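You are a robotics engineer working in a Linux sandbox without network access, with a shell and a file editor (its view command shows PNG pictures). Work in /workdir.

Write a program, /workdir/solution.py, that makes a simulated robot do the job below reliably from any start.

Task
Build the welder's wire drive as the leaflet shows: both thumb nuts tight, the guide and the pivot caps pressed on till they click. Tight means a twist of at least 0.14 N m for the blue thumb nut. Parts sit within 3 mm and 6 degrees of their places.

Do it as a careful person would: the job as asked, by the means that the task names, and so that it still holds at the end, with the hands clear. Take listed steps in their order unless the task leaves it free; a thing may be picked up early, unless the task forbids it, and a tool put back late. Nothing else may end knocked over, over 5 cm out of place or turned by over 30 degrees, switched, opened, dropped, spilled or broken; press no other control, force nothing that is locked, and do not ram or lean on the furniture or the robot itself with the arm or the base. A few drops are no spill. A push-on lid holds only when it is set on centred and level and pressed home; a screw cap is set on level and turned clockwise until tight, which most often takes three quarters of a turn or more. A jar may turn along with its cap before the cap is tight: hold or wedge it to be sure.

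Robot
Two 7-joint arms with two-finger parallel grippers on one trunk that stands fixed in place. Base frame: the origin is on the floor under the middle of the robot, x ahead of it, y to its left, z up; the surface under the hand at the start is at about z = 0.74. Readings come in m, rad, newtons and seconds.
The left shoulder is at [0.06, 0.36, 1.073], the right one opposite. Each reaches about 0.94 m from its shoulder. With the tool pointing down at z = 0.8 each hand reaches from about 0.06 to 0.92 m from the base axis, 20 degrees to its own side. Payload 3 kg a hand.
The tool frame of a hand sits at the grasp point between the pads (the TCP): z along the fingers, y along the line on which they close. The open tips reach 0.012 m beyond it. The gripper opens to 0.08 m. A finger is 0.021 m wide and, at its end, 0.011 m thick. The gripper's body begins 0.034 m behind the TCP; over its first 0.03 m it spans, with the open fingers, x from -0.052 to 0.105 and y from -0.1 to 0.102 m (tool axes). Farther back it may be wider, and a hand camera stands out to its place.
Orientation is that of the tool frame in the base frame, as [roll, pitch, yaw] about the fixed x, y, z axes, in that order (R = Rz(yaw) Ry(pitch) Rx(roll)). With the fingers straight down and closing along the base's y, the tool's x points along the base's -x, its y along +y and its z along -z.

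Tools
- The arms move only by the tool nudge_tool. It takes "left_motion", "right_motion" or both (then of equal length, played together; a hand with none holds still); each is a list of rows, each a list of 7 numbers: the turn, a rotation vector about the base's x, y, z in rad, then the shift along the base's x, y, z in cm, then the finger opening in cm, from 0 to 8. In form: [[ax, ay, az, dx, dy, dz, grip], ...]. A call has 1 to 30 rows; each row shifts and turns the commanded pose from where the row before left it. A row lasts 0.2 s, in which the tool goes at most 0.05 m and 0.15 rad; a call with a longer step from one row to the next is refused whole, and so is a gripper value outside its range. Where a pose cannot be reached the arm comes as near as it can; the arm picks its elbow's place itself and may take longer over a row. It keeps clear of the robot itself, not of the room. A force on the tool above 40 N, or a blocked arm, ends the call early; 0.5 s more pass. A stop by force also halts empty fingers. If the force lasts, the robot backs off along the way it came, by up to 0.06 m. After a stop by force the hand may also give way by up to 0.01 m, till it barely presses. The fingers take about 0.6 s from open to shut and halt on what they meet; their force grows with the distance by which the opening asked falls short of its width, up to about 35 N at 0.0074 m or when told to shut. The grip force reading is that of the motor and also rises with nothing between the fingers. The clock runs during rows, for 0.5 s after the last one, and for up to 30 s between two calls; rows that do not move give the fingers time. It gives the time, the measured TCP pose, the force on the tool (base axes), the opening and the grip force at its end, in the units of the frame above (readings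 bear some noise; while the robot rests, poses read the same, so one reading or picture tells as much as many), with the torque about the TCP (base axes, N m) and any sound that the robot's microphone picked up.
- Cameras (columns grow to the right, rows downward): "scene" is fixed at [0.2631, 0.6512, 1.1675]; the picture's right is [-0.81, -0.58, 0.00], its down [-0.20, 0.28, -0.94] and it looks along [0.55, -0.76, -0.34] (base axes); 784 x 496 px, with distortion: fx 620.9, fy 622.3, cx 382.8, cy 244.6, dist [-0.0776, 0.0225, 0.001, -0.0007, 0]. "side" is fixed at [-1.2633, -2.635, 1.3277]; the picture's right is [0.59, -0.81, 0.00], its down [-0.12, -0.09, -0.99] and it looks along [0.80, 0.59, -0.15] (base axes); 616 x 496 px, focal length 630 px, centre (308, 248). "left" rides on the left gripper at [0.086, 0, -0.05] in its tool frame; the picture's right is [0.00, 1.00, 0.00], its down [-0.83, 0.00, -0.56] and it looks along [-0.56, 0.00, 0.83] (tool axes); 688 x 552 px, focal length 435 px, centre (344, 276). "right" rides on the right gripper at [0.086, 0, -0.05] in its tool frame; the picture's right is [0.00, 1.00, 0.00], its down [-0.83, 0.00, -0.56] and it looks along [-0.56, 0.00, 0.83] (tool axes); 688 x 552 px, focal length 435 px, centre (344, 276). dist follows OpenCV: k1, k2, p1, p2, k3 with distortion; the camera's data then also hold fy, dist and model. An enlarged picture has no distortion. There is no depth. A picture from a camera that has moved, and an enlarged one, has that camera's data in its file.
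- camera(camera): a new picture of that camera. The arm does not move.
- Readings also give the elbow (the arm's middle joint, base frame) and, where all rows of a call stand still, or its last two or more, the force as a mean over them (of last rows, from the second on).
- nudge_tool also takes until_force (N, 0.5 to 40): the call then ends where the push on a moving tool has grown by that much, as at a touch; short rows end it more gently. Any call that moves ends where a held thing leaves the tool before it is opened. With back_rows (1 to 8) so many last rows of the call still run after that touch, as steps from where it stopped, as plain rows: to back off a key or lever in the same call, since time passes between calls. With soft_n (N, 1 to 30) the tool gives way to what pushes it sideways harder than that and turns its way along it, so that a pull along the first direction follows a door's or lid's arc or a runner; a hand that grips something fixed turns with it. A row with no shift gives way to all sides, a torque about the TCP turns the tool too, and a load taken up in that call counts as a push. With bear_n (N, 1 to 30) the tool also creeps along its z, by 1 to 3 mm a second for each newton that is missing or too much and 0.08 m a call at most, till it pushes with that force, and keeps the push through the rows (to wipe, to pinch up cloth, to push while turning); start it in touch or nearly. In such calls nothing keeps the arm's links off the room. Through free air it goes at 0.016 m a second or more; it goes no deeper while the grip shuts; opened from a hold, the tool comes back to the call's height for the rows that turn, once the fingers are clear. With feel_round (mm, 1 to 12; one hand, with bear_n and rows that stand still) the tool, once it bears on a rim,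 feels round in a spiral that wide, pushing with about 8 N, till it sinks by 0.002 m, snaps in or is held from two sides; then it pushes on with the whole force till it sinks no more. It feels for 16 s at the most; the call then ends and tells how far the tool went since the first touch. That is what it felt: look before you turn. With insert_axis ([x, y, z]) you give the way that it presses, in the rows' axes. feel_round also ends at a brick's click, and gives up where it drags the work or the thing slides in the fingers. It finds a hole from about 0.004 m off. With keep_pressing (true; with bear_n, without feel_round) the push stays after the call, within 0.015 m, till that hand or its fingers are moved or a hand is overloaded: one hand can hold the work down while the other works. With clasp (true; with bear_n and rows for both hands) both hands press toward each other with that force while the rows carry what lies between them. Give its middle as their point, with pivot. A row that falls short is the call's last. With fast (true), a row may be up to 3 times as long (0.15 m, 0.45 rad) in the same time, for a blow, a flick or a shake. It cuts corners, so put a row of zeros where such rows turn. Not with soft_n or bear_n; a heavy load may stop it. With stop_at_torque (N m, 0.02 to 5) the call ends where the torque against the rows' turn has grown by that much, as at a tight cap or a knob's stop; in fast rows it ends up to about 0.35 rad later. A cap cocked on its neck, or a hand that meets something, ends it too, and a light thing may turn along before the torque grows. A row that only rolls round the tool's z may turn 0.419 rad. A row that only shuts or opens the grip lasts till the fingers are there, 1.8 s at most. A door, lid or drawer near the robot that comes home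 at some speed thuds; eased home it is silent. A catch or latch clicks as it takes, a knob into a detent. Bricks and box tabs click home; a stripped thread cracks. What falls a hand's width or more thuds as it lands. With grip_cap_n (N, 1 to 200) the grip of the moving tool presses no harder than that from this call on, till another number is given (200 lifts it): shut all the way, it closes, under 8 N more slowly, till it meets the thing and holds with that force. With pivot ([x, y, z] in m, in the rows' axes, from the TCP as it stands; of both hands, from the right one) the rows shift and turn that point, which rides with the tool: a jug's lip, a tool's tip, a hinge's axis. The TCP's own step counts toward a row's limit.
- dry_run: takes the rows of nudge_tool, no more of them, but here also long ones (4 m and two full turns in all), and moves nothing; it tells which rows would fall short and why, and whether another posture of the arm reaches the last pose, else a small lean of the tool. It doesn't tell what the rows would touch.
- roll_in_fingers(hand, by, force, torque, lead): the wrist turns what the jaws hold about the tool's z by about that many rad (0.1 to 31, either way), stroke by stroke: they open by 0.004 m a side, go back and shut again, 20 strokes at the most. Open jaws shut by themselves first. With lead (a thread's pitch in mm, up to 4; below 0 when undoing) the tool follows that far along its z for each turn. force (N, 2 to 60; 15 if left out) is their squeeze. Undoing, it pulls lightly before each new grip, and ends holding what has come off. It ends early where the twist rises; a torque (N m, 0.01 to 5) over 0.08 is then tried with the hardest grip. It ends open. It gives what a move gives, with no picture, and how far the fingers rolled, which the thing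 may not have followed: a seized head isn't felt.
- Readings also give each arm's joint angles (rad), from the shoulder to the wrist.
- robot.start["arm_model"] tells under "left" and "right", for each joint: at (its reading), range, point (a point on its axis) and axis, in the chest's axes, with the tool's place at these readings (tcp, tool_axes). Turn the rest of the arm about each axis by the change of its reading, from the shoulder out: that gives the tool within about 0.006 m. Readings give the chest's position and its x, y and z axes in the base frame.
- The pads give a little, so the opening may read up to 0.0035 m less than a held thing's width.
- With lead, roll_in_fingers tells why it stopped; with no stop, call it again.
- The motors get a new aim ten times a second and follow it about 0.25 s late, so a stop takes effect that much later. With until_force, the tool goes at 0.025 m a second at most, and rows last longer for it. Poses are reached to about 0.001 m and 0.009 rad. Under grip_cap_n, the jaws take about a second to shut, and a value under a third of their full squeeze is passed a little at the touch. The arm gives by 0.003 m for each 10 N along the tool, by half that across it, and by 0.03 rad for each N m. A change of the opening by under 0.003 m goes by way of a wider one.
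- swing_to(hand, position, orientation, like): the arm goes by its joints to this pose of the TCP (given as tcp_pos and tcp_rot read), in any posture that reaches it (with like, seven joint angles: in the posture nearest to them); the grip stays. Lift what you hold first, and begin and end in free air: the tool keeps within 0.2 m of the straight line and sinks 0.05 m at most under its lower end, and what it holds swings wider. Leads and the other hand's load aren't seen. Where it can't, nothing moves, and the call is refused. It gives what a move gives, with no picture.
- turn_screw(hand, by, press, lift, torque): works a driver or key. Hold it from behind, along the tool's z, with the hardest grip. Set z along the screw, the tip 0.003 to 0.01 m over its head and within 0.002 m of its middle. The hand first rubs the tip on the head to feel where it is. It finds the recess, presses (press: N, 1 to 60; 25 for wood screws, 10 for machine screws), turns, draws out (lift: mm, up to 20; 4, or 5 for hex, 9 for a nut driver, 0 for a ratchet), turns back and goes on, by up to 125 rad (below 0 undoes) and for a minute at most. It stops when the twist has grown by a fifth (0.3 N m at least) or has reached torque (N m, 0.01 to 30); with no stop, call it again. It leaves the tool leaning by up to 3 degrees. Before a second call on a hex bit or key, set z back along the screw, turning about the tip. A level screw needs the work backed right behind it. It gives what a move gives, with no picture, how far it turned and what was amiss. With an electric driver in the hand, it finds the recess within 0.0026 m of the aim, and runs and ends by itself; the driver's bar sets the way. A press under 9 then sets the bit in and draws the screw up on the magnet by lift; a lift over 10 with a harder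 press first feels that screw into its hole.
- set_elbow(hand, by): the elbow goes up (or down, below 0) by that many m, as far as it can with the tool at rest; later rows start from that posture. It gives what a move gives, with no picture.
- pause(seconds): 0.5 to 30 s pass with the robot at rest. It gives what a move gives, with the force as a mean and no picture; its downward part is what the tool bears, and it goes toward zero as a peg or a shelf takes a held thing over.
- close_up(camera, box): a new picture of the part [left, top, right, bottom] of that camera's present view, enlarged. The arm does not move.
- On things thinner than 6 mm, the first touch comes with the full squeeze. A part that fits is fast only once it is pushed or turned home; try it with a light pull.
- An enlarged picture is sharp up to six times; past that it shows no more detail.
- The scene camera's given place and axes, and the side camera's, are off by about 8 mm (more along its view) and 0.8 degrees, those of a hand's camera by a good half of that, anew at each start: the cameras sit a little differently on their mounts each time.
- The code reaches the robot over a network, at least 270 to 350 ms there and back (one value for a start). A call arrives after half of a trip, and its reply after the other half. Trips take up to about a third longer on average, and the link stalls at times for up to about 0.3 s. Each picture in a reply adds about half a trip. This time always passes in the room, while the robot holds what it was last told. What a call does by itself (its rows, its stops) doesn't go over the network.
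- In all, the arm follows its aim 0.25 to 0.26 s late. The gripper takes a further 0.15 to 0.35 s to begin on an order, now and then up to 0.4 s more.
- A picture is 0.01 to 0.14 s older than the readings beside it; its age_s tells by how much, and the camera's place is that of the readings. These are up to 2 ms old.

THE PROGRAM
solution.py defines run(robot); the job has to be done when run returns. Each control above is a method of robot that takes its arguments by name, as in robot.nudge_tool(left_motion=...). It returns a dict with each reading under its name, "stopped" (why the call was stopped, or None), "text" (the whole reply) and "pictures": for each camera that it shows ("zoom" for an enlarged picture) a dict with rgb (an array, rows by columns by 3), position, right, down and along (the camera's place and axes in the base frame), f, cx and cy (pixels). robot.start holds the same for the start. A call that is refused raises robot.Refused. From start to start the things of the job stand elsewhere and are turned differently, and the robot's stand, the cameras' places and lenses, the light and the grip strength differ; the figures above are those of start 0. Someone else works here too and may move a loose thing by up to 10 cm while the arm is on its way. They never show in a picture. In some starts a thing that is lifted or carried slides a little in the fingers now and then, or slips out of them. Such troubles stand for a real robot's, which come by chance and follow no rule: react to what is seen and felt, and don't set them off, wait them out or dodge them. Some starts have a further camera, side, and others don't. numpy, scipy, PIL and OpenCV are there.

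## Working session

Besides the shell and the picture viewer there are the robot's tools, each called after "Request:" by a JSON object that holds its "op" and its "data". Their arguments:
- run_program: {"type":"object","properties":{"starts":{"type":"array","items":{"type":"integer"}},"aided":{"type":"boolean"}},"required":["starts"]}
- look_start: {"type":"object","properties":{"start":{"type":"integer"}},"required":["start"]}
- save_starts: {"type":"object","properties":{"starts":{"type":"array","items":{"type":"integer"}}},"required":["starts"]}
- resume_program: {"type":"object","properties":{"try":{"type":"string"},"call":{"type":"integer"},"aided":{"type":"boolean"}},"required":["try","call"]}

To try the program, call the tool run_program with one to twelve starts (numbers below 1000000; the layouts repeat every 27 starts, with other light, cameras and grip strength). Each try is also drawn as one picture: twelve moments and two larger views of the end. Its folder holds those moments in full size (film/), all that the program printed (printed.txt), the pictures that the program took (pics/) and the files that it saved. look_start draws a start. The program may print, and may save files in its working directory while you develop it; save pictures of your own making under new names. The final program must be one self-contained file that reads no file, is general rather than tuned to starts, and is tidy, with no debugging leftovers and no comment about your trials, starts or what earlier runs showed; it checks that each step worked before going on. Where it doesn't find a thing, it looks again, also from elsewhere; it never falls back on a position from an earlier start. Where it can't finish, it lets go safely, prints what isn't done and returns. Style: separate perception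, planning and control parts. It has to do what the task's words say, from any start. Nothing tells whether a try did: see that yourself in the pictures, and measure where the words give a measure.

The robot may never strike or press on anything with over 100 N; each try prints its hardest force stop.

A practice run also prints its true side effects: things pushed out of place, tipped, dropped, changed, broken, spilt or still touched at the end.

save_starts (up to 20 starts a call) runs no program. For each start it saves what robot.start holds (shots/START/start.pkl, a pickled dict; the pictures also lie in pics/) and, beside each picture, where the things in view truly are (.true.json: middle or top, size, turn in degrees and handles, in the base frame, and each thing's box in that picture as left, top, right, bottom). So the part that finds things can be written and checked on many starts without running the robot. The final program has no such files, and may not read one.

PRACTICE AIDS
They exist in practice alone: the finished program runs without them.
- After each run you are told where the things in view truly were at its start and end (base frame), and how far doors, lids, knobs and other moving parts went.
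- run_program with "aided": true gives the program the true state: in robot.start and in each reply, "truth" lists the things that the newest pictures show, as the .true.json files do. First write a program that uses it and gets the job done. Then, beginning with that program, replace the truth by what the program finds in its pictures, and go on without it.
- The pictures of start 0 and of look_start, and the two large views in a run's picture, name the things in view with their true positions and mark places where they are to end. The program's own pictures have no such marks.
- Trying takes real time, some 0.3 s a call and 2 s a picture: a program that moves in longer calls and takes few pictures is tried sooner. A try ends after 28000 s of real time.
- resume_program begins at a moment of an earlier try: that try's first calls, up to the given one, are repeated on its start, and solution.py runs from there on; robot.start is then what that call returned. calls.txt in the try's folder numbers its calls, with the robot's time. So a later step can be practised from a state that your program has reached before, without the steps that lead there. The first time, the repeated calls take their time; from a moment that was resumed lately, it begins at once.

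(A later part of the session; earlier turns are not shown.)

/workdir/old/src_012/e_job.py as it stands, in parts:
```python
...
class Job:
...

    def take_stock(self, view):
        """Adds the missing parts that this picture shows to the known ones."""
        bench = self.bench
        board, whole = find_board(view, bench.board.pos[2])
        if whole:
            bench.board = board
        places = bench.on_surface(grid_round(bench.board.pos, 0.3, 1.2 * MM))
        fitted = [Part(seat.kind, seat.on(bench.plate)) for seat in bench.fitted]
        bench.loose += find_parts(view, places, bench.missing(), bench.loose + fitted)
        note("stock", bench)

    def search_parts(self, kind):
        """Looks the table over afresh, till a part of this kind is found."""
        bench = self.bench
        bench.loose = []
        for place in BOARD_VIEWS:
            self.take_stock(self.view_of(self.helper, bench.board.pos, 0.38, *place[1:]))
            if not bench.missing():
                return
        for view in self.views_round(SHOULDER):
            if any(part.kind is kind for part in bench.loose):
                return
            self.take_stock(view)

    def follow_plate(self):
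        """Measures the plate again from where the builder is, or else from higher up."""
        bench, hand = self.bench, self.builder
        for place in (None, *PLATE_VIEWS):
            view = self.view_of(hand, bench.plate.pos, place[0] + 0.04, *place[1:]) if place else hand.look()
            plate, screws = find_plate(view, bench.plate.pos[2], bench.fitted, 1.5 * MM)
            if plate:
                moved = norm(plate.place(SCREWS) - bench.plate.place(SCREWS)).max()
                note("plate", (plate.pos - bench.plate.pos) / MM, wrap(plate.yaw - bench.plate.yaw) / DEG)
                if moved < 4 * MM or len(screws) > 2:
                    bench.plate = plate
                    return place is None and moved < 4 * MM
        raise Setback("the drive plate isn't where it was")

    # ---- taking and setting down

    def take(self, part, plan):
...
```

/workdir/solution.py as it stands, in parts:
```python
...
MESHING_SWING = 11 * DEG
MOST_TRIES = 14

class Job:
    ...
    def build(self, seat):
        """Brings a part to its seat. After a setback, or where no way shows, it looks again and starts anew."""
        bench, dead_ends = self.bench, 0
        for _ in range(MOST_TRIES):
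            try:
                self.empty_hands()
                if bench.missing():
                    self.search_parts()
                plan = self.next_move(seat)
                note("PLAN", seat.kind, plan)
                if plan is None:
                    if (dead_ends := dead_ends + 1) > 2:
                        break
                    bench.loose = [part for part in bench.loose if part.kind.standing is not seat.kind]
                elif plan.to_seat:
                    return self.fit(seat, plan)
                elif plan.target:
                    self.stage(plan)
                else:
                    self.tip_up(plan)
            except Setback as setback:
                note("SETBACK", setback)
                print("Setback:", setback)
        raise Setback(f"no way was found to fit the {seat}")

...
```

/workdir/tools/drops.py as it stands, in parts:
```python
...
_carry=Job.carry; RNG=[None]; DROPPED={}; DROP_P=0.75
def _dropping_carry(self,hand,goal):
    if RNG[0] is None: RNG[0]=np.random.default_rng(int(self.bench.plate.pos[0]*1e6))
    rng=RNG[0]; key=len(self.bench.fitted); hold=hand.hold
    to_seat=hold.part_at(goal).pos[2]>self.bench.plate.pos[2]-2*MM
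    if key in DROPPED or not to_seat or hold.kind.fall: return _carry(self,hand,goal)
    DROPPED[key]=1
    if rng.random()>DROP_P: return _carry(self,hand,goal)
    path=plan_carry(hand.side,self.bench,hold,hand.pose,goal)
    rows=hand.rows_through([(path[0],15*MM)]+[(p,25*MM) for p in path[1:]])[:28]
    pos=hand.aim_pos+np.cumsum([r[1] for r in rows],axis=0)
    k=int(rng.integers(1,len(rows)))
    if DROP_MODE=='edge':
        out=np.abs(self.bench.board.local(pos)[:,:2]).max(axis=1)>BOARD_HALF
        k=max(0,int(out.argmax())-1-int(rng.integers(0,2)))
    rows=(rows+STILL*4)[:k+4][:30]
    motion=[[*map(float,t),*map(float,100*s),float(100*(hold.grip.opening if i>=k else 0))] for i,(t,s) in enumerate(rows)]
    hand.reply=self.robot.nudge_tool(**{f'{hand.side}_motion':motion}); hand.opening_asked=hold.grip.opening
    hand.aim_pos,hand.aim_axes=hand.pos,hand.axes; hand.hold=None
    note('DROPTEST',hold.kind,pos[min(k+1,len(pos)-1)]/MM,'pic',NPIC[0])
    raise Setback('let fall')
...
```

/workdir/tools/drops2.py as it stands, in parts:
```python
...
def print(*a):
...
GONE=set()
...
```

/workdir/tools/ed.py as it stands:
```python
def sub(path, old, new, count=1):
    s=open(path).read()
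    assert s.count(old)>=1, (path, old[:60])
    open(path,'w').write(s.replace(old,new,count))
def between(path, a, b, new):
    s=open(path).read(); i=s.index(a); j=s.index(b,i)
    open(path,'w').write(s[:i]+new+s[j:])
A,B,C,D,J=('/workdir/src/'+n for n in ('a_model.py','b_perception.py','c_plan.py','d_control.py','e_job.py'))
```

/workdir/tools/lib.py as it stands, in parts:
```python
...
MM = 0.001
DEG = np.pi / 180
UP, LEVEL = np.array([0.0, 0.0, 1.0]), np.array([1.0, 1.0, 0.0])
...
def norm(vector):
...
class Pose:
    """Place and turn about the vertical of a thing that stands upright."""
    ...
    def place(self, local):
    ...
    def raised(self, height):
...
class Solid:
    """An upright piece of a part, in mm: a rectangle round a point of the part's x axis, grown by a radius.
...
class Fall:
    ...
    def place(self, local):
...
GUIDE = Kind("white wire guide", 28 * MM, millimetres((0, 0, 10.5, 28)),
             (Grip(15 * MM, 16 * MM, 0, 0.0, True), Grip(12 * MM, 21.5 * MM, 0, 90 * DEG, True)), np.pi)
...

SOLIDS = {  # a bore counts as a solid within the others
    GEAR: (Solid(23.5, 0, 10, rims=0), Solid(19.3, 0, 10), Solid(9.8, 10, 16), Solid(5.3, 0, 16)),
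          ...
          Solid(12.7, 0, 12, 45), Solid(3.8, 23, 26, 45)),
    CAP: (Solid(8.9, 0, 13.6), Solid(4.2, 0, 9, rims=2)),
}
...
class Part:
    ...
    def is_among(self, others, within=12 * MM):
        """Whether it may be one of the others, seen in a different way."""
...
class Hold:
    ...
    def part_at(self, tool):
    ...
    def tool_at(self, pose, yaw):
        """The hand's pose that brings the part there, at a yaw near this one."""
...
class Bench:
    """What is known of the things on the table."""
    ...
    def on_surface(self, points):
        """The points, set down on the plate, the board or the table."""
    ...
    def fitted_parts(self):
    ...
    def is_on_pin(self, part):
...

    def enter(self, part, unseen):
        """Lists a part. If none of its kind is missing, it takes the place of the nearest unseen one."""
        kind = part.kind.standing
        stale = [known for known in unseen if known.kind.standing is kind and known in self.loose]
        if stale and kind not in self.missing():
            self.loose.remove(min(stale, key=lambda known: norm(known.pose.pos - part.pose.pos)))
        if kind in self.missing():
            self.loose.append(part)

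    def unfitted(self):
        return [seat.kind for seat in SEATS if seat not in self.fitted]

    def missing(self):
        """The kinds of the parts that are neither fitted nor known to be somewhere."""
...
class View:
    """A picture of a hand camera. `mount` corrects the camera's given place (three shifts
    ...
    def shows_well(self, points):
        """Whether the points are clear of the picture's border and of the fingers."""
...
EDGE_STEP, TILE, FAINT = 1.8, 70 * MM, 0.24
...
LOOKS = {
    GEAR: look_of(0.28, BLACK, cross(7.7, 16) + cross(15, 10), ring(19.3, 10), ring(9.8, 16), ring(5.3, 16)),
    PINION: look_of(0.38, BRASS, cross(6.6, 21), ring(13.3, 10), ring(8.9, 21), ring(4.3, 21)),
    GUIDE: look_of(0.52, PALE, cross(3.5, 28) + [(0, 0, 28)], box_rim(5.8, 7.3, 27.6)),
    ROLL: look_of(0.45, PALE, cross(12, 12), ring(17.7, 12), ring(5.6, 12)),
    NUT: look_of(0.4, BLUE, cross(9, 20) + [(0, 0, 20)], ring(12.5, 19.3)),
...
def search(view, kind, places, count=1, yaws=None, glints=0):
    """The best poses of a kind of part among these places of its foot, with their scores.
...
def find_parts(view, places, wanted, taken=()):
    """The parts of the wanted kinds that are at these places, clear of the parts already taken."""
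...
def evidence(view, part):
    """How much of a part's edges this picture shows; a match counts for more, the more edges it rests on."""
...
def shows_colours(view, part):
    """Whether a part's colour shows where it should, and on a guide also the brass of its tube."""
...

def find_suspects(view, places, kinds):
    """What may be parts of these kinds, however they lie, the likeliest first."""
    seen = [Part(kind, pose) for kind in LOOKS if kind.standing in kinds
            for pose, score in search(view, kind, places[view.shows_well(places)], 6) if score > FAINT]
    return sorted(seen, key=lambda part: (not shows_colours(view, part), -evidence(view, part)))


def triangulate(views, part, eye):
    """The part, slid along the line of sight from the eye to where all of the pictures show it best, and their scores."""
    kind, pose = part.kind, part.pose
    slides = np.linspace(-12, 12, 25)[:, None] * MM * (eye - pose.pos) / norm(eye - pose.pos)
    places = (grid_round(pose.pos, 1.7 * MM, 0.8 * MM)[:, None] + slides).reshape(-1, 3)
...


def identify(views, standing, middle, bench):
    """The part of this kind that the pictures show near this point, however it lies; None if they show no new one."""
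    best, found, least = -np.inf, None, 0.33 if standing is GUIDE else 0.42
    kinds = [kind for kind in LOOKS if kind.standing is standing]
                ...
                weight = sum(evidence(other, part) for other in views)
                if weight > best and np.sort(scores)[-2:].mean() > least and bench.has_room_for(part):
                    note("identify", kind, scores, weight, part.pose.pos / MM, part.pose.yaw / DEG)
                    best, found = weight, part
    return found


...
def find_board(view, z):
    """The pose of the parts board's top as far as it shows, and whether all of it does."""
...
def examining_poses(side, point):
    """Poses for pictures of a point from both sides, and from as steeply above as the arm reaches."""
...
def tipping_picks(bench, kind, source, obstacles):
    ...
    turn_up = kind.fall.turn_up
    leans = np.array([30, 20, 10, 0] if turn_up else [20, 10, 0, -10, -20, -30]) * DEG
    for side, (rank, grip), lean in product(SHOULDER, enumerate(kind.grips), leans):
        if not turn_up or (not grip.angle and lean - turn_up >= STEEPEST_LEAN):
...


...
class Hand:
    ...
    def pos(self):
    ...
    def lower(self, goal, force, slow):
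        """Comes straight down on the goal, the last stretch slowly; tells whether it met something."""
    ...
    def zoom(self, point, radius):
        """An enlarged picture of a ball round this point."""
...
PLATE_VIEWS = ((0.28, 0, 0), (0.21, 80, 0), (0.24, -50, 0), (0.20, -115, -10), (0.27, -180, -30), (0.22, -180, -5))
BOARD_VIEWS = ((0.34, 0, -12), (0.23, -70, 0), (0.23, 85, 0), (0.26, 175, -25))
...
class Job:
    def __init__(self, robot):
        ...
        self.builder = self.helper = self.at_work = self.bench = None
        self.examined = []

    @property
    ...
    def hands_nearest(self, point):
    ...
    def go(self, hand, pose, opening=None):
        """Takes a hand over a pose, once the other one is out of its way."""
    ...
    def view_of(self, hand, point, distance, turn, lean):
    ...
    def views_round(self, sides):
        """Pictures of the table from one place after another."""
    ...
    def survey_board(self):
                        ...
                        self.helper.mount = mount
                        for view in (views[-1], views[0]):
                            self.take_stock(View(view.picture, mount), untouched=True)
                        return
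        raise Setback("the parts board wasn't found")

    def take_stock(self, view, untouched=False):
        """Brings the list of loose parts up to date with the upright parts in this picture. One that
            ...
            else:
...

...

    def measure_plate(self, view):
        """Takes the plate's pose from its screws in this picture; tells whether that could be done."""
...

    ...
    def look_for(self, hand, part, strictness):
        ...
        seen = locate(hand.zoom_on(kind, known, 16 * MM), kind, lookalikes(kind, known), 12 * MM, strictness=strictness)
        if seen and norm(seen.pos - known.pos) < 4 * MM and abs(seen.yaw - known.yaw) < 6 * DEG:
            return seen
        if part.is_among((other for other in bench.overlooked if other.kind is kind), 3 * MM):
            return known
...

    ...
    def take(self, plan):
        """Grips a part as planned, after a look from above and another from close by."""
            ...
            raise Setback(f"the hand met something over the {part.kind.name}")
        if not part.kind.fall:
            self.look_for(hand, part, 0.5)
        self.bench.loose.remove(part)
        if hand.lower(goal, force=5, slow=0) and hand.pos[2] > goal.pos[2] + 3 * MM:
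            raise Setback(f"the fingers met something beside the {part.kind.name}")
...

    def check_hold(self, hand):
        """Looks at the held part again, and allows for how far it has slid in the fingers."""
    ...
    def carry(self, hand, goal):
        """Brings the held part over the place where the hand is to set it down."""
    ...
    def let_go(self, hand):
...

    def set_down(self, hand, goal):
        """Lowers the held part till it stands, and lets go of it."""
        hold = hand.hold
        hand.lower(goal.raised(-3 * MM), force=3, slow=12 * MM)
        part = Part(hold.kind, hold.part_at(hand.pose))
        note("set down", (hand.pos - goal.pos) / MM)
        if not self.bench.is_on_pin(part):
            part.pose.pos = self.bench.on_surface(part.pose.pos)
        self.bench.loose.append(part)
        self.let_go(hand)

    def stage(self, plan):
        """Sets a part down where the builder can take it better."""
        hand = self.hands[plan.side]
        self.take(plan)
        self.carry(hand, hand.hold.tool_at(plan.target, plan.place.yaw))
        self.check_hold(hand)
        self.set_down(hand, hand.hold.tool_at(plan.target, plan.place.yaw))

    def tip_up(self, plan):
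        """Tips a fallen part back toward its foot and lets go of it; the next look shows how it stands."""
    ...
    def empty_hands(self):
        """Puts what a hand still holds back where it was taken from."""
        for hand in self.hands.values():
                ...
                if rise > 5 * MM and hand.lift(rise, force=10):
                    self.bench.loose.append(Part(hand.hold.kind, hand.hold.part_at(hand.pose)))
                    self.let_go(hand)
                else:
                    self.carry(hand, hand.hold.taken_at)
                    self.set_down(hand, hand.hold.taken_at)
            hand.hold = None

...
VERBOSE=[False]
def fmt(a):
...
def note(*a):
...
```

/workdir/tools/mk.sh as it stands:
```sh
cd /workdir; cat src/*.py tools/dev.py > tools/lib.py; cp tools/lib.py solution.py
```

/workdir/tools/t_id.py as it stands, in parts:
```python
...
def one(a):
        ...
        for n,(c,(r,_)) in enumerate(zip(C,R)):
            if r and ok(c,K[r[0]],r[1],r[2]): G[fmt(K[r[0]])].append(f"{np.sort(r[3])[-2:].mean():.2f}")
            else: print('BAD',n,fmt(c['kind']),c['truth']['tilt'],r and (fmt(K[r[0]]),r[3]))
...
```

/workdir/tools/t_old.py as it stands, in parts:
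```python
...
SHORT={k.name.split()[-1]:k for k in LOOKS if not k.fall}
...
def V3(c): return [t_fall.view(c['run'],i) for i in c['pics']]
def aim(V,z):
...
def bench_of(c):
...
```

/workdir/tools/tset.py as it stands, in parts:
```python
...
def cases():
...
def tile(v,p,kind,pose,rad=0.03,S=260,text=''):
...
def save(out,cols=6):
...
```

```bash
cd /workdir && awk '/^pic 204/,/^pic 218/' runs/040_start301/notes.txt | grep -v '^identify\|^stock' | cut -c1-220 | head -70; python3 tools/pics.py 4 344 040_start301:206,207,208,209,217,228,270,285 040_start302:181,189,194,199
```

```text
pic 204 right
hold [  0.85  -0.   -27.03] 179.80
play r t1415.9 p[691.  -61.8 890. ] y145 F[-0.7, 1.2, -0.5] M[0.03, 0.0, 0.02] o19.0 g44.9  {} [0.6  0.14 0.03]
play r t1419.7 p[690.7 -62.7 829.9] y145 F[0.5, -0.8, 0.1] M[0.0, 0.04, 0.03] o19.0 g44.9  {} [ 0.3  -0.76  0.3 ]
play r t1421.0 p[690.7 -62.5 830.1] y145 F[0.2, 0.2, 0.7] M[0.02, 0.0, -0.01] o39.0 g0.0  {} [ 0.21 -0.33  0.41]
play r t1425.8 p[690.8 -61.  899.5] y145 F[0.5, 0.4, 0.3] M[0.02, 0.0, 0.02] o39.0 g0.1  {} [ 0.1   1.5  -0.47]
DROPTEST arm [690.35 -61.96 760.3 ] pic 204
SETBACK let fall
play r t1431.7 p[632.  -88.9 933.9] y25 F[-0.5, -0.4, 0.1] M[-0.02, -0.02, -0.02] o39.0 g0.2  {} [0.68 0.29 0.74]
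pic 205 right
play r t1437.8 p[ 726.2 -136.5  887.5] y91 F[-0.2, 0.1, 1.0] M[0.01, 0.01, -0.01] o39.0 g0.0  {} [ 0.03 -0.6  -0.51]
pic 206 right
play r t1441.5 p[ 713.9 -112.9  889.4] y21 F[0.2, -0.3, -0.3] M[0.0, 0.03, -0.03] o39.0 g0.0  {} [-1.21  0.63 -0.04]
pic 207 right
play r t1445.2 p[707.6 -89.8 887.9] y-49 F[-0.7, -0.3, 0.3] M[0.04, 0.02, -0.01] o39.0 g0.1  {} [-1.09 -0.4  -0.11]
pic 208 right
EXAMINED armF90s86 [ 725.91 -109.46  773.04] is armF90s86 [ 723.91 -112.26  760.3 ]
PLAN arm right cost 2.0 w63 askew 0 seat False lean 30 yaw 55->122 at [ 713. -124.  782.] to [ 664. -111.  796.] armF90s86 -36.00000000000001
play r t1453.4 p[ 712.1 -124.   882.1] y55 F[0.0, 0.1, 0.2] M[0.0, 0.05, -0.03] o71.8 g0.0  {} [-0.46  0.44 -0.16]
pic 209 right
locate armF90s86 0.51 [-1.6 -1.6  0. ] 0.51
play r t1457.8 p[ 711.7 -125.8  813.9] y60 F[-0.4, 0.3, 0.5] M[0.01, -0.01, -0.03] o71.8 g0.1  {'until_force': 5} [-0.37  0.99 -0.05]
play r t1460.1 p[ 712.7 -127.1  781.3] y60 F[0.0, -0.1, 0.6] M[-0.01, 0.0, 0.0] o71.8 g0.0  {'until_force': 5} [ 0.63 -0.31 -0.91]
play r t1461.7 p[ 711.9 -126.8  780.8] y61 F[-1.0, 0.5, -0.3] M[0.0, -0.03, -0.02] o0.2 g34.7  {} [-0.36  0.08 -1.13]
play r t1463.3 p[ 712.  -126.8  780.9] y61 F[0.2, 0.0, -0.4] M[-0.02, -0.03, -0.02] o72.6 g0.1  {} [-0.15  0.06 -0.69]
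SETBACK the fallen red pressure arm wasn't gripped well
play r t1467.0 p[ 650.  -148.7  933.4] y20 F[0.1, 0.2, -0.4] M[-0.01, 0.03, 0.0] o72.6 g0.0  {} [-0.02  0.27  0.2 ]
pic 210 right
play r t1471.0 p[ 478.6 -410.2  982.9] y-0 F[0.2, 0.8, 0.8] M[0.01, 0.0, 0.03] o72.6 g0.0  {} [-1.43 -0.19 -0.07]
play l t1474.8 p[774.4  32.8 880.6] y47 F[0.1, -1.2, -0.3] M[0.01, 0.0, 0.04] o35.1 g0.0  {} [-0.99  0.81 -1.73]
pic 211 left
play l t1478.4 p[784.8  52.7 882.5] y-23 F[-0.5, 0.2, 0.1] M[0.02, -0.01, 0.0] o35.1 g0.1  {} [0.5  0.61 0.2 ]
pic 212 left
play l t1482.1 p[793.   72.3 882.5] y-93 F[0.3, -0.3, -1.1] M[0.0, 0.02, -0.01] o35.1 g0.1  {} [ 0.39 -0.19  0.23]
pic 213 left
EXAMINED arm [886.97   8.49 752.3 ] is None None
play l t1494.6 p[479.5 408.7 982.6] y-0 F[1.1, 0.0, -0.3] M[0.02, 0.01, -0.02] o35.1 g0.0  {} [-0.51 -1.27 -0.44]
play r t1498.4 p[ 717.9 -111.3  885.6] y93 F[-0.4, -0.6, 0.3] M[0.01, 0.01, 0.01] o72.6 g0.0  {} [ 2.18 -0.22 -2.41]
pic 214 right
play r t1502.1 p[704.7 -88.6 889.9] y23 F[-0.5, -0.2, 0.9] M[-0.02, 0.01, 0.03] o72.6 g0.1  {} [0.54 0.3  0.55]
pic 215 right
play r t1505.7 p[696.2 -65.2 889.3] y-47 F[0.2, -0.5, -1.4] M[0.02, -0.01, -0.01] o72.6 g0.1  {} [-0.24  0.03  1.31]
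pic 216 right
EXAMINED armF90s86 [714.39 -84.64 773.04] is armF90s86 [714.39 -85.84 760.3 ]
PLAN arm right cost 2.0 w63 askew 0 seat False lean 30 yaw 41->122 at [700. -95. 782.] to [ 664. -111.  796.] armF90s86 -36.00000000000001
play r t1513.2 p[700.8 -95.2 882.8] y41 F[0.7, 0.1, -0.3] M[0.03, 0.01, 0.05] o72.6 g0.1  {} [ 0.4  -0.29  0.53]
pic 217 right
locate armF90s86 0.53 [-2.4 -1.6  0. ] 0.53
play r t1517.6 p[699.3 -99.3 816. ] y47 F[-0.5, -0.5, -0.1] M[-0.01, 0.02, 0.02] o72.6 g0.1  {'until_force': 5} [ 0.01 -1.68  2.05]
play r t1520.0 p[698.8 -96.6 783. ] y47 F[0.0, 0.2, 0.0] M[0.04, -0.01, 0.01] o72.6 g0.0  {'until_force': 5} [-0.49  1.02  0.79]
play r t1521.7 p[699.  -97.  782.8] y47 F[0.6, -0.2, 1.0] M[0.01, 0.01, 0.0] o0.0 g30.7  {} [-0.14  0.32  0.36]
play r t1523.3 p[699.  -97.  782.9] y47 F[0.5, 0.4, 1.3] M[-0.03, 0.02, 0.01] o72.4 g0.2  {} [-0.1   0.22  0.35]
SETBACK the fallen red pressure arm wasn't gripped well
play r t1526.7 p[ 639.  -122.5  933.1] y22 F[-0.2, 0.1, 0.4] M[0.01, 0.0, 0.0] o72.4 g0.0  {} [ 0.87 -0.44 -0.1 ]
pic 218 right
```

View /workdir/v/a.png

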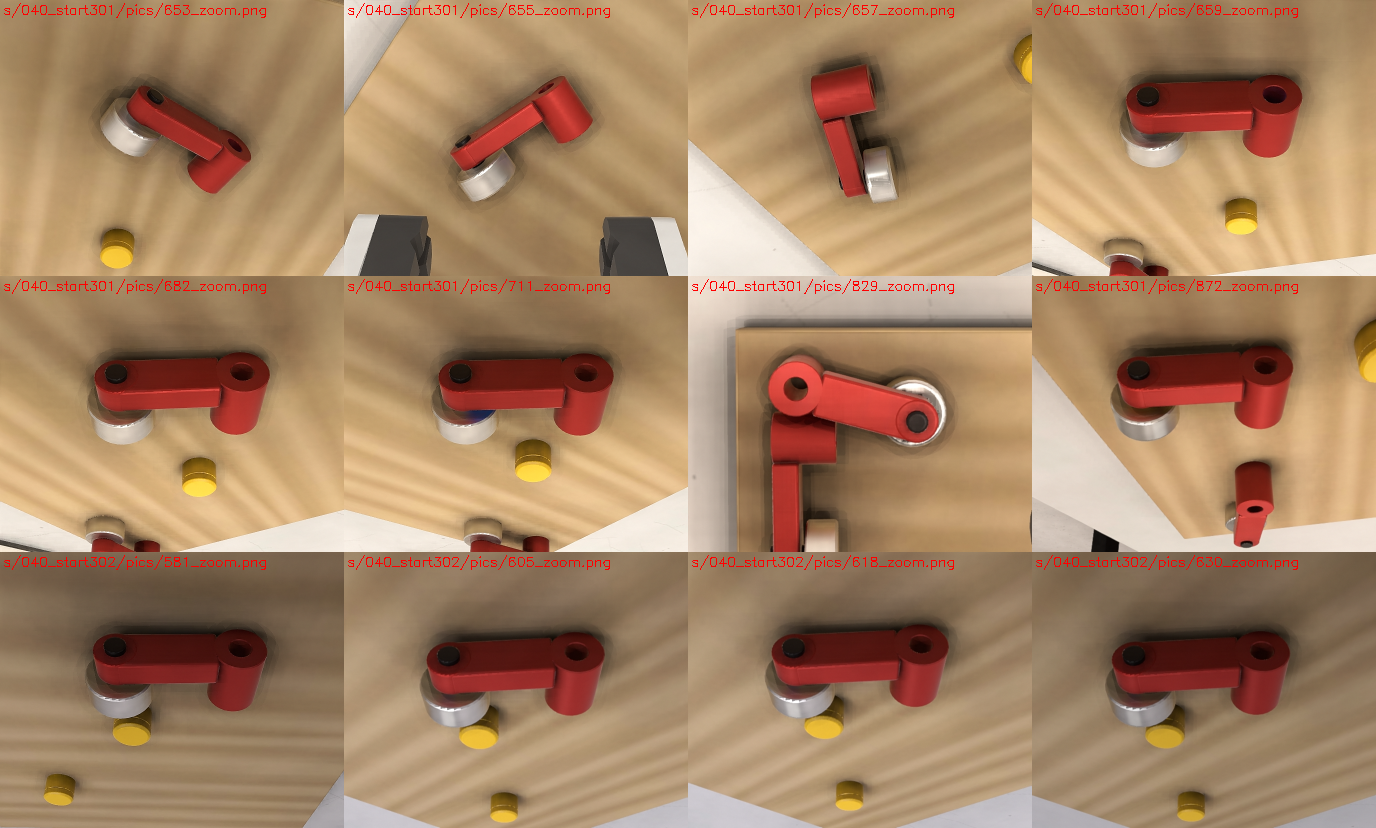

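```bash
cd /workdir && for a in 302:128 303:163 302:189 302:32 304:44 301:32; do r=${a%:*}; p=${a#*:}; grep -B4 -A2 "^pic $p " runs/040_start$r/notes.txt | grep -v '^identify\|^stock\|^play' | cut -c1-170; done; awk '/^pic 214/,/^pic 249/' runs/040_start302/notes.txt | grep -v '^stock\|^play\|^pic' | cut -c1-170; python3 tools/pics.py 5 275 040_start302:128,216,217,218,219,220,222,229,248 040_start303:163
```

```text
EXAMINED nut [ 648.33 -132.33  769.63] is nutF90 [ 652.12 -133.37  760.46]
PLAN nut right cost 2.3 w26 askew 0 seat False lean 30 yaw 21->121 at [ 643. -137.  780.] to [ 647. -130.  783.] nutF90 -42.0
pic 128 right
locate nutF90 0.59 [0. 0. 0.] 0.59
SETBACK the fallen blue thumb nut isn't where it was
EXAMINED nut [ 624.38 -138.99  769.35] is nutF65 [ 630.49 -136.9   761.  ]
PLAN nut right cost 0.6 w26 askew 0 seat False lean 10 yaw 118->120 at [ 634. -143.  779.] to [ 637. -146.  782.] nutF65 -40.0
pic 163 right
locate nutF65 0.65 [0. 0. 0.] 0.65
SETBACK the fallen blue thumb nut isn't where it was
EXAMINED armF90s86 [716.04 -26.45 772.37] is armF90s86 [719.16 -21.4  755.36]
PLAN arm left cost 2.1 w63 askew 0 seat False lean 30 yaw -72->-128 at [716.  -5. 777.] to [711.   9. 795.] armF90s86 -36.00000000000001
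pic 189 left
locate armF90s86 0.50 [-2.4 -2.4  0. ] 0.50
SETBACK the fallen red pressure arm isn't where it was
pic 31 left
locate gear 0.62 [-2.4  0.   0. ] 0.62
pic 32 left
locate gear 0.14 [  2.4 -11.2   0. ] 0.14
SETBACK the black roll gear isn't where it was
pic 43 left
locate pinion 0.70 [-1.6  1.6  0. ] 0.70
pic 44 left
locate pinion 0.00 None
SETBACK the brass pinion isn't where it was
pic 31 left
locate gear 0.65 [-2.4  0.8  0. ] 0.65
pic 32 left
locate gear 0.00 None
SETBACK the black roll gear isn't where it was
hold [ -0.15  -0.   -16.03] -0.32
DROPTEST cap [ 612.4  -121.49  759.63] pic 214
SETBACK let fall
identify cap [0.48 0.48 0.48] 32.58 [ 615.32 -121.27  759.63] 0.00
identify capF90 [0.72 0.8  0.58] 86.24 [ 613.93 -122.01  760.47] 16.73
EXAMINED capF90 [ 612.22 -122.77  768.53] is capF90 [ 613.93 -122.01  760.47]
PLAN cap right cost 2.4 w18 askew 0 seat False lean 30 yaw 197->161 at [ 623. -119.  778.] to [ 632. -132.  782.] capF90 -35.00000000000001
locate capF90 0.79 [0.8 0.  0. ] 0.79
hold [  9.47  -0.02 -17.57] -180.13
path [790, 793, 793, 793, 794, 794]
tipped [ 0.46 -0.76 -0.27] -34.89
identify cap [0.78 0.85 0.8 ] 83.75 [ 631.92 -132.53  760.47] 0.00
identify capF180 [0.81 0.86 0.82] 133.40 [ 631.9  -132.79  759.63] 0.00
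EXAMINED capF180 [ 634.   -132.29  766.43] is capF180 [ 631.9  -132.79  759.63]
PLAN cap right cost 3.2 w18 askew 0 seat False lean 30 yaw 120->121 at [ 633. -135.  778.] to [ 631. -125.  781.] capF180 -40.0
locate capF180 0.79 [-0.8  0.   0. ] 0.79
hold [  1.54  -0.   -19.57] -119.85
path [792, 792]
tipped [ 0.1  -0.82 -1.95] -39.88
identify cap [0.43 0.5  0.5 ] 31.95 [ 634.04 -130.83  761.31] 0.00
identify capF90 [0.69 0.8  0.73] 91.18 [ 635.02 -131.68  760.47] 303.58
EXAMINED capF90 [ 635.32 -131.25  768.53] is capF90 [ 635.02 -131.68  760.47]
PLAN cap right cost 2.4 w18 askew 0 seat False lean 30 yaw 124->121 at [ 640. -140.  778.] to [ 634. -130.  782.] capF90 -35.00000000000001
locate capF90 0.71 [-0.8  0.8  0. ] 0.71
hold [  9.05  -0.02 -18.46] 179.87
path [791, 791]
tipped [ 0.23 -0.04 -1.28] -34.89
identify cap [0.79 0.84 0.79] 82.61 [ 634.76 -129.54  758.78] 0.00
identify cap [0.79 0.83 0.79] 82.71 [ 634.37 -129.68  759.63] 0.00
EXAMINED cap [ 634.87 -129.58  766.63] is cap [ 634.37 -129.68  759.63]
identify cap [0.12 0.75 0.11] 9.62 [ 748.75 -143.81  768.51] 0.00
EXAMINED cap [ 738.88 -144.85  766.63] is cap [ 748.75 -143.81  768.51]
PLAN cap left cost 0.0 w18 askew 0 seat True lean 0 yaw 0->0 at [ 634. -130.  777.] to [698. 318. 826.]  
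locate cap 0.80 [-1.6  0.   0. ] 0.80
locate cap 0.77 [0. 0. 0.] 0.77
hold [ -0.58   0.   -16.83] 0.03
path [789, 789, 789, 789, 789, 789, 789, 789, 789, 789, 804, 804, 804, 789, 789, 793, 815, 815, 815, 815, 838, 842, 857, 859, 864, 864, 864]
platescore 0.38
plate score 2 [0, 3]
plate [1.33 0.22 0.  ] 0.02
slide 0.00 0.00 0.97
height 6.87 off [0.67 0.18]
height 1.17 off [-0.53 -0.42]
pressed -0.13
plate score 2 [0, 3]
plate [ 0.11 -0.17  0.  ] 0.07
seat score 0.79
SEEN cap 0.00 0.00
PLAN cap right cost 0.0 w18 askew 0 seat False lean 0 yaw 20->20 at [ 749. -144.  786.] to [ 637. -133.  760.]  
locate cap 0.77 [-0.8  0.   0. ] 0.77
locate cap 0.66 [-1.6 -0.8  0. ] 0.66
SETBACK the yellow pivot cap wasn't gripped well
```

View /workdir/v/a.png

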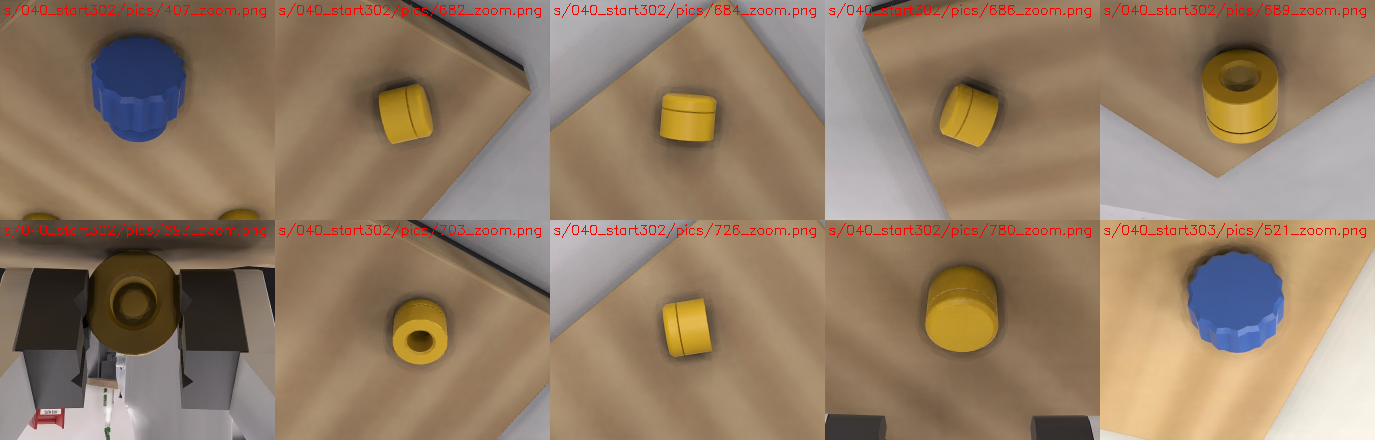

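```bash
cd /workdir && python3 - <<'EOF'
import sys; sys.path.insert(0,'tools')
from ed import *
sub(A,'CAP: (Solid(8.9, 0, 13.6), Solid(4.2, 0, 9, rims=2)),','CAP: (Solid(8.9, 0, 13.6), Solid(8.9, 9.4, 10.6), Solid(4.2, 0, 9, rims=2)),')
sub(A,'SOLIDS = {  # a bore counts as a solid within the others','SOLIDS = {  # a bore or a groove counts as a solid within the others')
between(A,'    def enter(','    def unfitted(','''    def on_level(self, point):
        """The point, set at the height of the table, the board or the plate if it is close to one of these."""
        offset = min((z - point[2] for z in (self.table_z, self.board.pos[2], self.plate.pos[2])), key=abs)
        return point + offset * UP if abs(offset) < 5.5 * MM else point

''')
between(B,'def find_suspects(','def triangulate(','''def find_suspects(view, bench):
    """What may be missing parts: first those that plainly stand upright, then the others, the likeliest first."""
    places = bench.places()
    yield from find_parts(view, places, bench.missing(), bench.fitted_parts() + bench.loose)
    places = places[view.shows_well(places)]
    seen = [Part(kind, pose) for kind in LOOKS if kind.standing in bench.missing()
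            for pose, score in search(view, kind, places, 6) if score > FAINT]
    yield from sorted(seen, key=lambda part: (not shows_colours(view, part), -evidence(view, part)))


''')
sub(B,'np.sort(scores)[-2:].mean() > least','np.median(scores) > least')
sub(B,'0.33 if standing is GUIDE else 0.42','0.3 if standing is GUIDE else 0.38')
sub(B,'''                    best, found = weight, part
    return found
''','''                    best, found = weight, part
    return found and Part(found.kind, Pose(bench.on_level(found.pose.pos), found.pose.yaw))
''')
sub(C,'''    leans = np.array([30, 20, 10, 0] if turn_up else [20, 10, 0, -10, -20, -30]) * DEG
''','''    leans = np.array([30, 20, 10] if turn_up > 68 * DEG else [20, 10, 0] if turn_up else [20, 10, 0, -10, -20, -30]) * DEG
''')
sub(J,'''        self.examined = []
''','')
sub(J,'''                        for view in (views[-1], views[0]):
                            self.take_stock(View(view.picture, mount), untouched=True)
''','''                        for view in (views[-1], views[0]):
                            self.take_stock(View(view.picture, mount))
''')
between(J,'    def take_stock(','    def measure_plate(','''    def take_stock(self, view):
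        """Takes the board's pose from this picture, and lists the parts that stand on it."""
        bench = self.bench
        board, whole = find_board(view, bench.board.pos[2])
        bench.board = board if whole else bench.board
        places = bench.places()
        for part in find_parts(view, places[np.abs(places[:, 2] - bench.board.pos[2]) < MM], bench.unfitted()):
            if bench.may_be_missing(part):
                bench.loose.append(part)
        note("stock", bench)

    def examine(self, suspect):
        """Looks at what may be a part from close by and from three sides, and lists the part if it is one."""
        middle, views = suspect.centre, []
        hand = self.hands_nearest(middle)[0]
        for pose in examining_poses(hand.side, middle):
            self.go(hand, pose)
            views.append(hand.zoom(middle, suspect.kind.radius + 28 * MM))
        part = identify(views, suspect.kind.standing, middle, self.bench)
        note("EXAMINED", suspect.kind, middle / MM, "is", part and part.kind, part and part.pose.pos / MM)
        if part:
            self.bench.loose.append(part)

    def search_parts(self):
        """Looks for the missing parts: first where a hand was last at work, then all over the table."""
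        bench, hand, examined = self.bench, self.at_work, []
        spot = bench.on_surface(hand.pos)
        views = chain((self.view_of(hand, spot, 0.27, turn, 0) for turn in (0, 80)),
                      (self.view_of(self.helper, bench.board.pos, 0.38, *place[1:]) for place in BOARD_VIEWS[:2]),
                      (self.view_of(self.builder, bench.plate.pos, 0.32, *place[1:]) for place in PLATE_VIEWS[:4]),
                      self.views_round([self.builder.side]), self.views_round([self.helper.side]))
        for view in views:
            board, whole = find_board(view, bench.board.pos[2])
            if whole and norm(board.pos - bench.board.pos) > 15 * MM:
                bench.board, bench.loose = board, []
            fresh = (part for part in find_suspects(view, bench) if bench.may_be_missing(part) and not part.is_among(examined))
            for suspect in islice(fresh, 2):
                examined.append(suspect)
                self.examine(suspect)
                if not bench.missing():
                    return

''')
sub(A,'''    def unfitted(''','''    def may_be_missing(self, part):
        return part.kind.standing in self.missing() and not part.is_among(self.loose + self.fitted_parts())

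    def unfitted(''')
sub(J,'''        if seen and norm(seen.pos - known.pos) < 4 * MM and abs(seen.yaw - known.yaw) < 6 * DEG:
            return seen
''','''        if seen and norm(seen.pos - known.pos) < 4 * MM and (kind.fall or abs(seen.yaw - known.yaw) < 6 * DEG):
            return known if kind.fall else seen
''')
sub(J,'''        """Lowers the held part till it stands, and lets go of it."""''','''        """Lowers the held part till it stands, and lets go of it. A fallen one may roll and has to be found anew."""''')
sub(J,'''        self.bench.loose.append(part)
        self.let_go(hand)
''','''        if not part.kind.fall:
            self.bench.loose.append(part)
        self.let_go(hand)
''')
s=open('tools/t_id.py').read().replace("np.sort(r[3])[-2:].mean()","np.median(r[3])"); open('tools/t_id.py','w').write(s)
s=open('tools/t_old.py').read().replace("np.sort(r[3])[-2:].mean()","np.median(r[3])"); open('tools/t_old.py','w').write(s)
EOF
cat src/*.py tools/dev.py > tools/lib.py; cd tools; export OMP_NUM_THREADS=1; time python3 t_id.py; cat > t_one.py <<'EOF'
from t_old import *
import lib
run=sys.argv[1]; c=dict(run=run,kind=sys.argv[2]); bench=bench_of(c); out=[]
for first in map(int,sys.argv[3:]):
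    c['pics']=[first,first+1,first+2]; V=V3(c); m=aim(V,0.76); VERBOSE[0]=True
    p=identify(V,SHORT[c['kind']],m,bench); print(first,p and (fmt(p.kind),p.pose))
    for v in V: out.append(tile(v,p.centre if p else m,p and p.kind,p and p.pose,S=220))
save(out)
EOF
python3 t_one.py 040_start302 cap 216 229
```

```text
arm 0.60 0.61 0.53
armF112s-93 0.49
armF112s93 0.38
armF155 0.28
armF180s90 0.65 0.67 0.47 0.56
armF90s-86 0.46 0.25 0.46
cap 0.71 0.70 0.62 0.67 0.71 0.70 0.66 0.69
capF180 0.76 0.78 0.76 0.74 0.77
capF90 0.52 0.59 0.63 0.64
gear 0.45 0.60 0.56 0.52 0.52 0.49 0.55 0.56 0.49 0.44 0.57
gearF180 0.41 0.44 0.41 0.48 0.38 0.33 0.49
gearF27 0.32 0.51
gearF57 0.43 0.55
gearF90 0.43
guide 0.30 0.31 0.42
guideF90s38 0.48 0.46
guideF90s90 0.48 0.54 0.61
nut 0.65 0.72 0.71 0.67 0.58 0.68 0.70
nutF180 0.68 0.66 0.65 0.70 0.69 0.66
nutF65 0.56 0.54 0.62 0.62 0.55
nutF77 0.52
nutF90 0.55 0.57
pinion 0.57 0.62 0.54 0.59 0.56 0.61 0.60 0.63
pinionF129 0.59
roll 0.81 0.69 0.69 0.71 0.60 0.74 0.74 0.64 0.52 0.58 0.65 0.64 0.68 0.66 0.69
rollF57 0.59 0.51
rollF90 0.48 0.41
110 2.735884432359175 13.945038795471191
identify cap [0.49 0.48 0.46] 56.68 [ 614.44 -122.1   759.63] 0.00
identify capF90 [0.58 0.64 0.55] 62.62 [ 614.25 -122.04  760.47] 199.72
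identify capF90 [0.59 0.62 0.57] 63.36 [ 614.14 -122.34  760.62] 199.72
identify capF90 [0.59 0.67 0.54] 65.23 [ 614.67 -121.5   760.47] 199.72
216 ('capF90', Pose(pos=array([ 0.61, -0.12,  0.76]), yaw=np.float64(3.485742385475782)))
identify cap [0.53 0.44 0.45] 52.90 [ 636.42 -132.6   753.66] 0.00
identify cap [0.53 0.38 0.49] 55.27 [ 635.88 -132.85  753.43] 0.00
identify capF90 [0.75 0.66 0.61] 110.18 [ 634.85 -131.27  759.63] 301.58
229 ('capF90', Pose(pos=array([ 0.63, -0.13,  0.76]), yaw=np.float64(5.26352016325356)))
real	2m33.390s
user	5m0.342s
sys	0m1.317s
```

```bash
cd /workdir/tools; sed -i 's/S=220))/S=440,rad=0.016))/; s/^save(out)/save(out,3)/' t_one.py; OMP_NUM_THREADS=1 python3 t_one.py 040_start302 cap 216 229 >/dev/null
```

```text
(no output)
```

View /workdir/v/a.png

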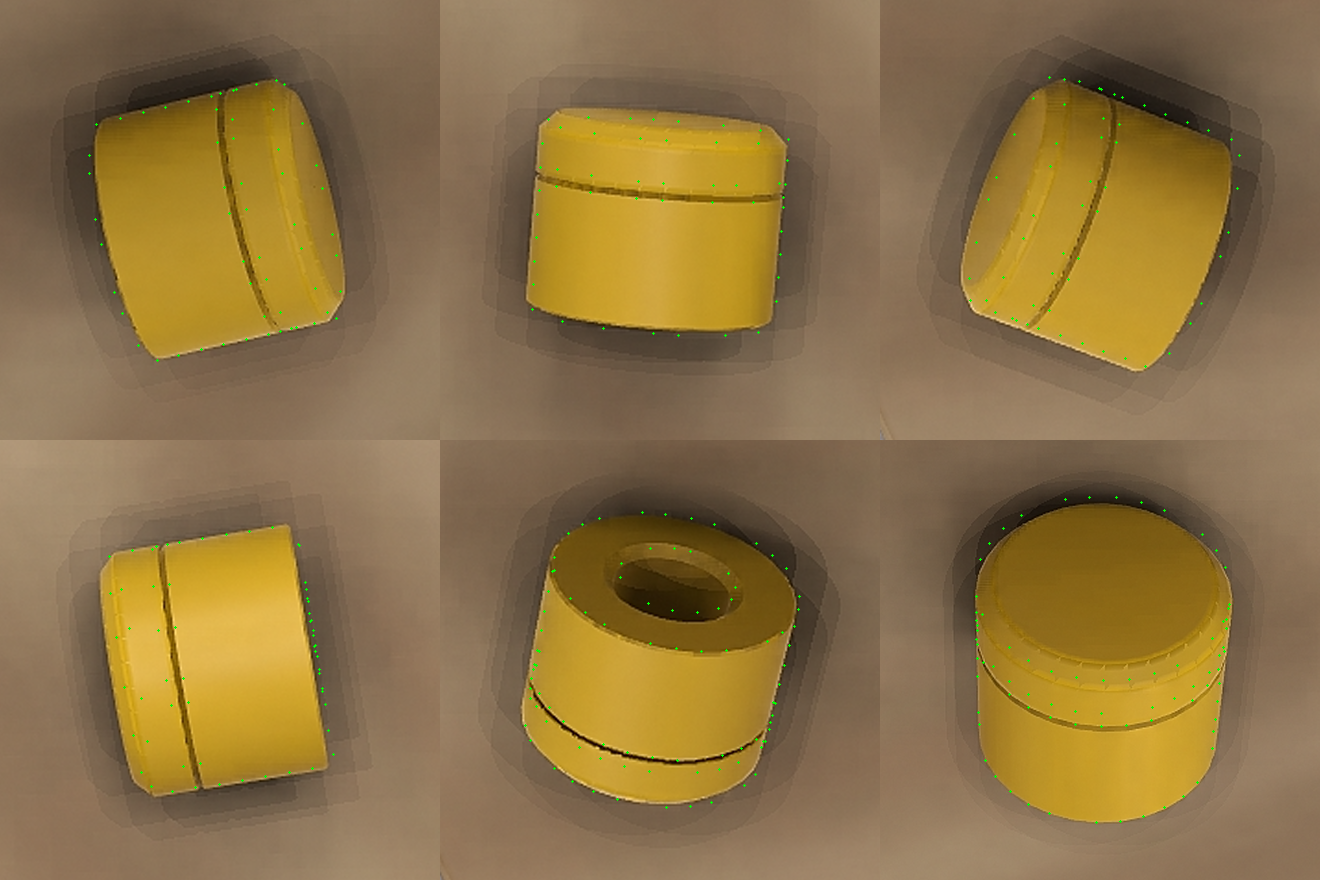

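```bash
cd /workdir && python3 - <<'EOF'
import sys; sys.path.insert(0,'tools')
from ed import *
sub(A,'Solid(8.9, 9.4, 10.6)','Solid(8.9, 8.4, 9.6)')
between(J,'    def set_down(','    def tip_up(','''    def set_down(self, hand, goal):
        """Lowers the held part till it stands, and lets go of it; gives the part as it should then stand."""
        hand.lower(goal.raised(-3 * MM), force=3, slow=12 * MM)
        part = Part(hand.hold.kind, hand.hold.part_at(hand.pose))
        note("set down", (hand.pos - goal.pos) / MM)
        self.let_go(hand)
        return part

    def stage(self, plan):
        """Sets a part down where it can be taken better. A fallen one may roll, and has to be found anew."""
        hand = self.hands[plan.side]
        self.take(plan)
        self.carry(hand, hand.hold.tool_at(plan.target, plan.place.yaw))
        self.check_hold(hand)
        part = self.set_down(hand, hand.hold.tool_at(plan.target, plan.place.yaw))
        if not part.kind.fall:
            self.bench.loose.append(Part(part.kind, replace(part.pose, pos=self.bench.on_surface(part.pose.pos))))

''')
sub(J,'''        """Puts what a hand still holds back where it was taken from."""''','''        """Puts what a hand still holds back where it was taken from. Unless that is on a pin, it has to be found anew."""''')
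sub(J,'''                    self.bench.loose.append(Part(hand.hold.kind, hand.hold.part_at(hand.pose)))
                    self.let_go(hand)
                else:
                    self.carry(hand, hand.hold.taken_at)
                    self.set_down(hand, hand.hold.taken_at)
''','''                    part = Part(hand.hold.kind, hand.hold.part_at(hand.pose))
                    self.let_go(hand)
                else:
                    self.carry(hand, hand.hold.taken_at)
                    part = self.set_down(hand, hand.hold.taken_at)
                if self.bench.is_on_pin(part):
                    self.bench.loose.append(part)
''')
EOF
cat src/*.py tools/dev.py > tools/lib.py; cd tools; export OMP_NUM_THREADS=1;  python3 t_one.py 040_start302 cap 216 229 222 236; cat > t_search.py <<'EOF'
# rank of the true part among the suspects of the wide views of the tumble set
from tset import *
from multiprocessing import Pool
C=cases()
def one(n):
    c=C[n]; v=views(c,'wide')[-1]; bench=Bench(c['bench'].plate,c['bench'].board); ctr=np.array(c['truth']['centre'])
    up=[p for p in find_parts(v,bench.places(),bench.unfitted()) if norm((p.centre-ctr)[:2])>0.025]
    bench.loose=up; kind=c['kind']; bench.missing=lambda:[kind]
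    gone=[np.array(d['truth']['centre']) for d in C[:n] if d['run']==c['run']]
    t=time.time(); ex=[]
    for p in find_suspects(v,bench):
        if bench.may_be_missing(p) and not p.is_among(ex):
            if norm((p.centre-ctr)[:2])<0.022: return fmt(kind),f'{len(ex)}',time.time()-t
            if all(norm((p.centre-g)[:2])>0.03 for g in gone): ex.append(p)
    return fmt(kind),f"miss{n}({c['truth']['tilt']:.0f},{c['mode']})",time.time()-t
if __name__=='__main__':
    with Pool(2) as P: R=P.map(one,range(len(C)),1)
    for k in sorted({r[0] for r in R}): print(k,*[r[1] for r in R if r[0]==k],f'{max(r[2] for r in R if r[0]==k):.0f}s')
EOF
time python3 t_search.py
```

```text
identify cap [0.5  0.48 0.47] 55.69 [ 614.43 -121.56  758.79] 0.00
identify cap [0.5  0.5  0.46] 57.57 [ 614.93 -121.66  758.64] 0.00
identify capF90 [0.64 0.68 0.59] 72.55 [ 614.25 -122.04  760.47] 199.72
identify capF90 [0.65 0.68 0.62] 74.75 [ 614.14 -122.34  760.62] 199.72
216 ('capF90', Pose(pos=array([ 0.61, -0.12,  0.76]), yaw=np.float64(3.485742385475782)))
identify cap [0.54 0.46 0.44] 51.54 [ 636.42 -132.6   753.66] 0.00
identify cap [0.54 0.38 0.47] 52.82 [ 635.88 -132.85  753.43] 0.00
identify capF90 [0.71 0.72 0.58] 110.44 [ 634.76 -131.69  760.63] 301.58
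identify capF90 [0.78 0.64 0.62] 111.61 [ 635.31 -132.06  760.47] 301.58
identify capF90 [0.78 0.69 0.62] 116.87 [ 635.21 -131.82  760.38] 301.58
229 ('capF90', Pose(pos=array([ 0.64, -0.13,  0.76]), yaw=np.float64(5.26352016325356)))
identify cap [0.63 0.86 0.54] 109.94 [ 631.94 -132.52  761.31] 0.00
identify cap [0.63 0.86 0.61] 114.26 [ 631.76 -132.5   764.63] 0.00
identify capF180 [0.76 0.86 0.74] 175.82 [ 631.87 -132.5   758.79] 0.00
222 ('capF180', Pose(pos=array([ 0.63, -0.13,  0.76]), yaw=np.float64(0.0)))
236 None
arm 0 0 0 0 0 0 0 0 0 0 0 0 0 5s
cap 0 0 0 0 0 miss24(90,table) 0 0 0 0 0 0 0 0 0 0 0 0s
gear 1 0 0 4 0 0 0 0 0 0 0 0 1 0 0 0 0 0 0 3 9 0 0 10s
guide 0 0 0 0 0 0 0 0 6s
nut 0 0 0 0 0 0 0 0 0 0 0 0 0 0 0 0 0 0 0 0 0 1s
pinion 0 0 0 0 0 0 0 0 0 3s
roll 0 0 0 0 0 0 0 0 0 0 0 0 miss76(0,table) 0 0 0 9 0 0 8s
real	2m2.546s
user	3m53.566s
sys	0m2.525s
```

```bash
cd /workdir && python3 - <<'EOF'
import sys; sys.path.insert(0,'tools')
from ed import *
sub(J,'MOST_TRIES = 14','MOST_TRIES, MOST_DEAD_ENDS = 18, 2')
sub(J,'(dead_ends := dead_ends + 1) > 2:','(dead_ends := dead_ends + 1) > MOST_DEAD_ENDS:')
sub('/workdir/tools/drops.py','''    if key in DROPPED or not to_seat or hold.kind.fall: return _carry(self,hand,goal)
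    DROPPED[key]=1
''','''    if DROPPED.get(key,0)>=DROPS_EACH or not to_seat or hold.kind.fall or goal is hold.taken_at: return _carry(self,hand,goal)
    DROPPED[key]=DROPPED.get(key,0)+1
''')
sub('/workdir/tools/drops.py','key=len(self.bench.fitted);','key=len(self.bench.fitted)+100*len(GONE);')
open('tools/drops2.py','a').write('DROPS_EACH=2; MOST_TRIES=20; MOST_DEAD_ENDS=0\n')
EOF
sh tools/mk.sh && cat tools/drops.py tools/drops2.py >> solution.py; cd tools; OMP_NUM_THREADS=1 python3 t_one.py 040_start302 cap 235 | tail -1; cd ..; python3 -m pyflakes solution.py 2>/dev/null | head; cp -r src old/src_041
```

```text
235 None
```

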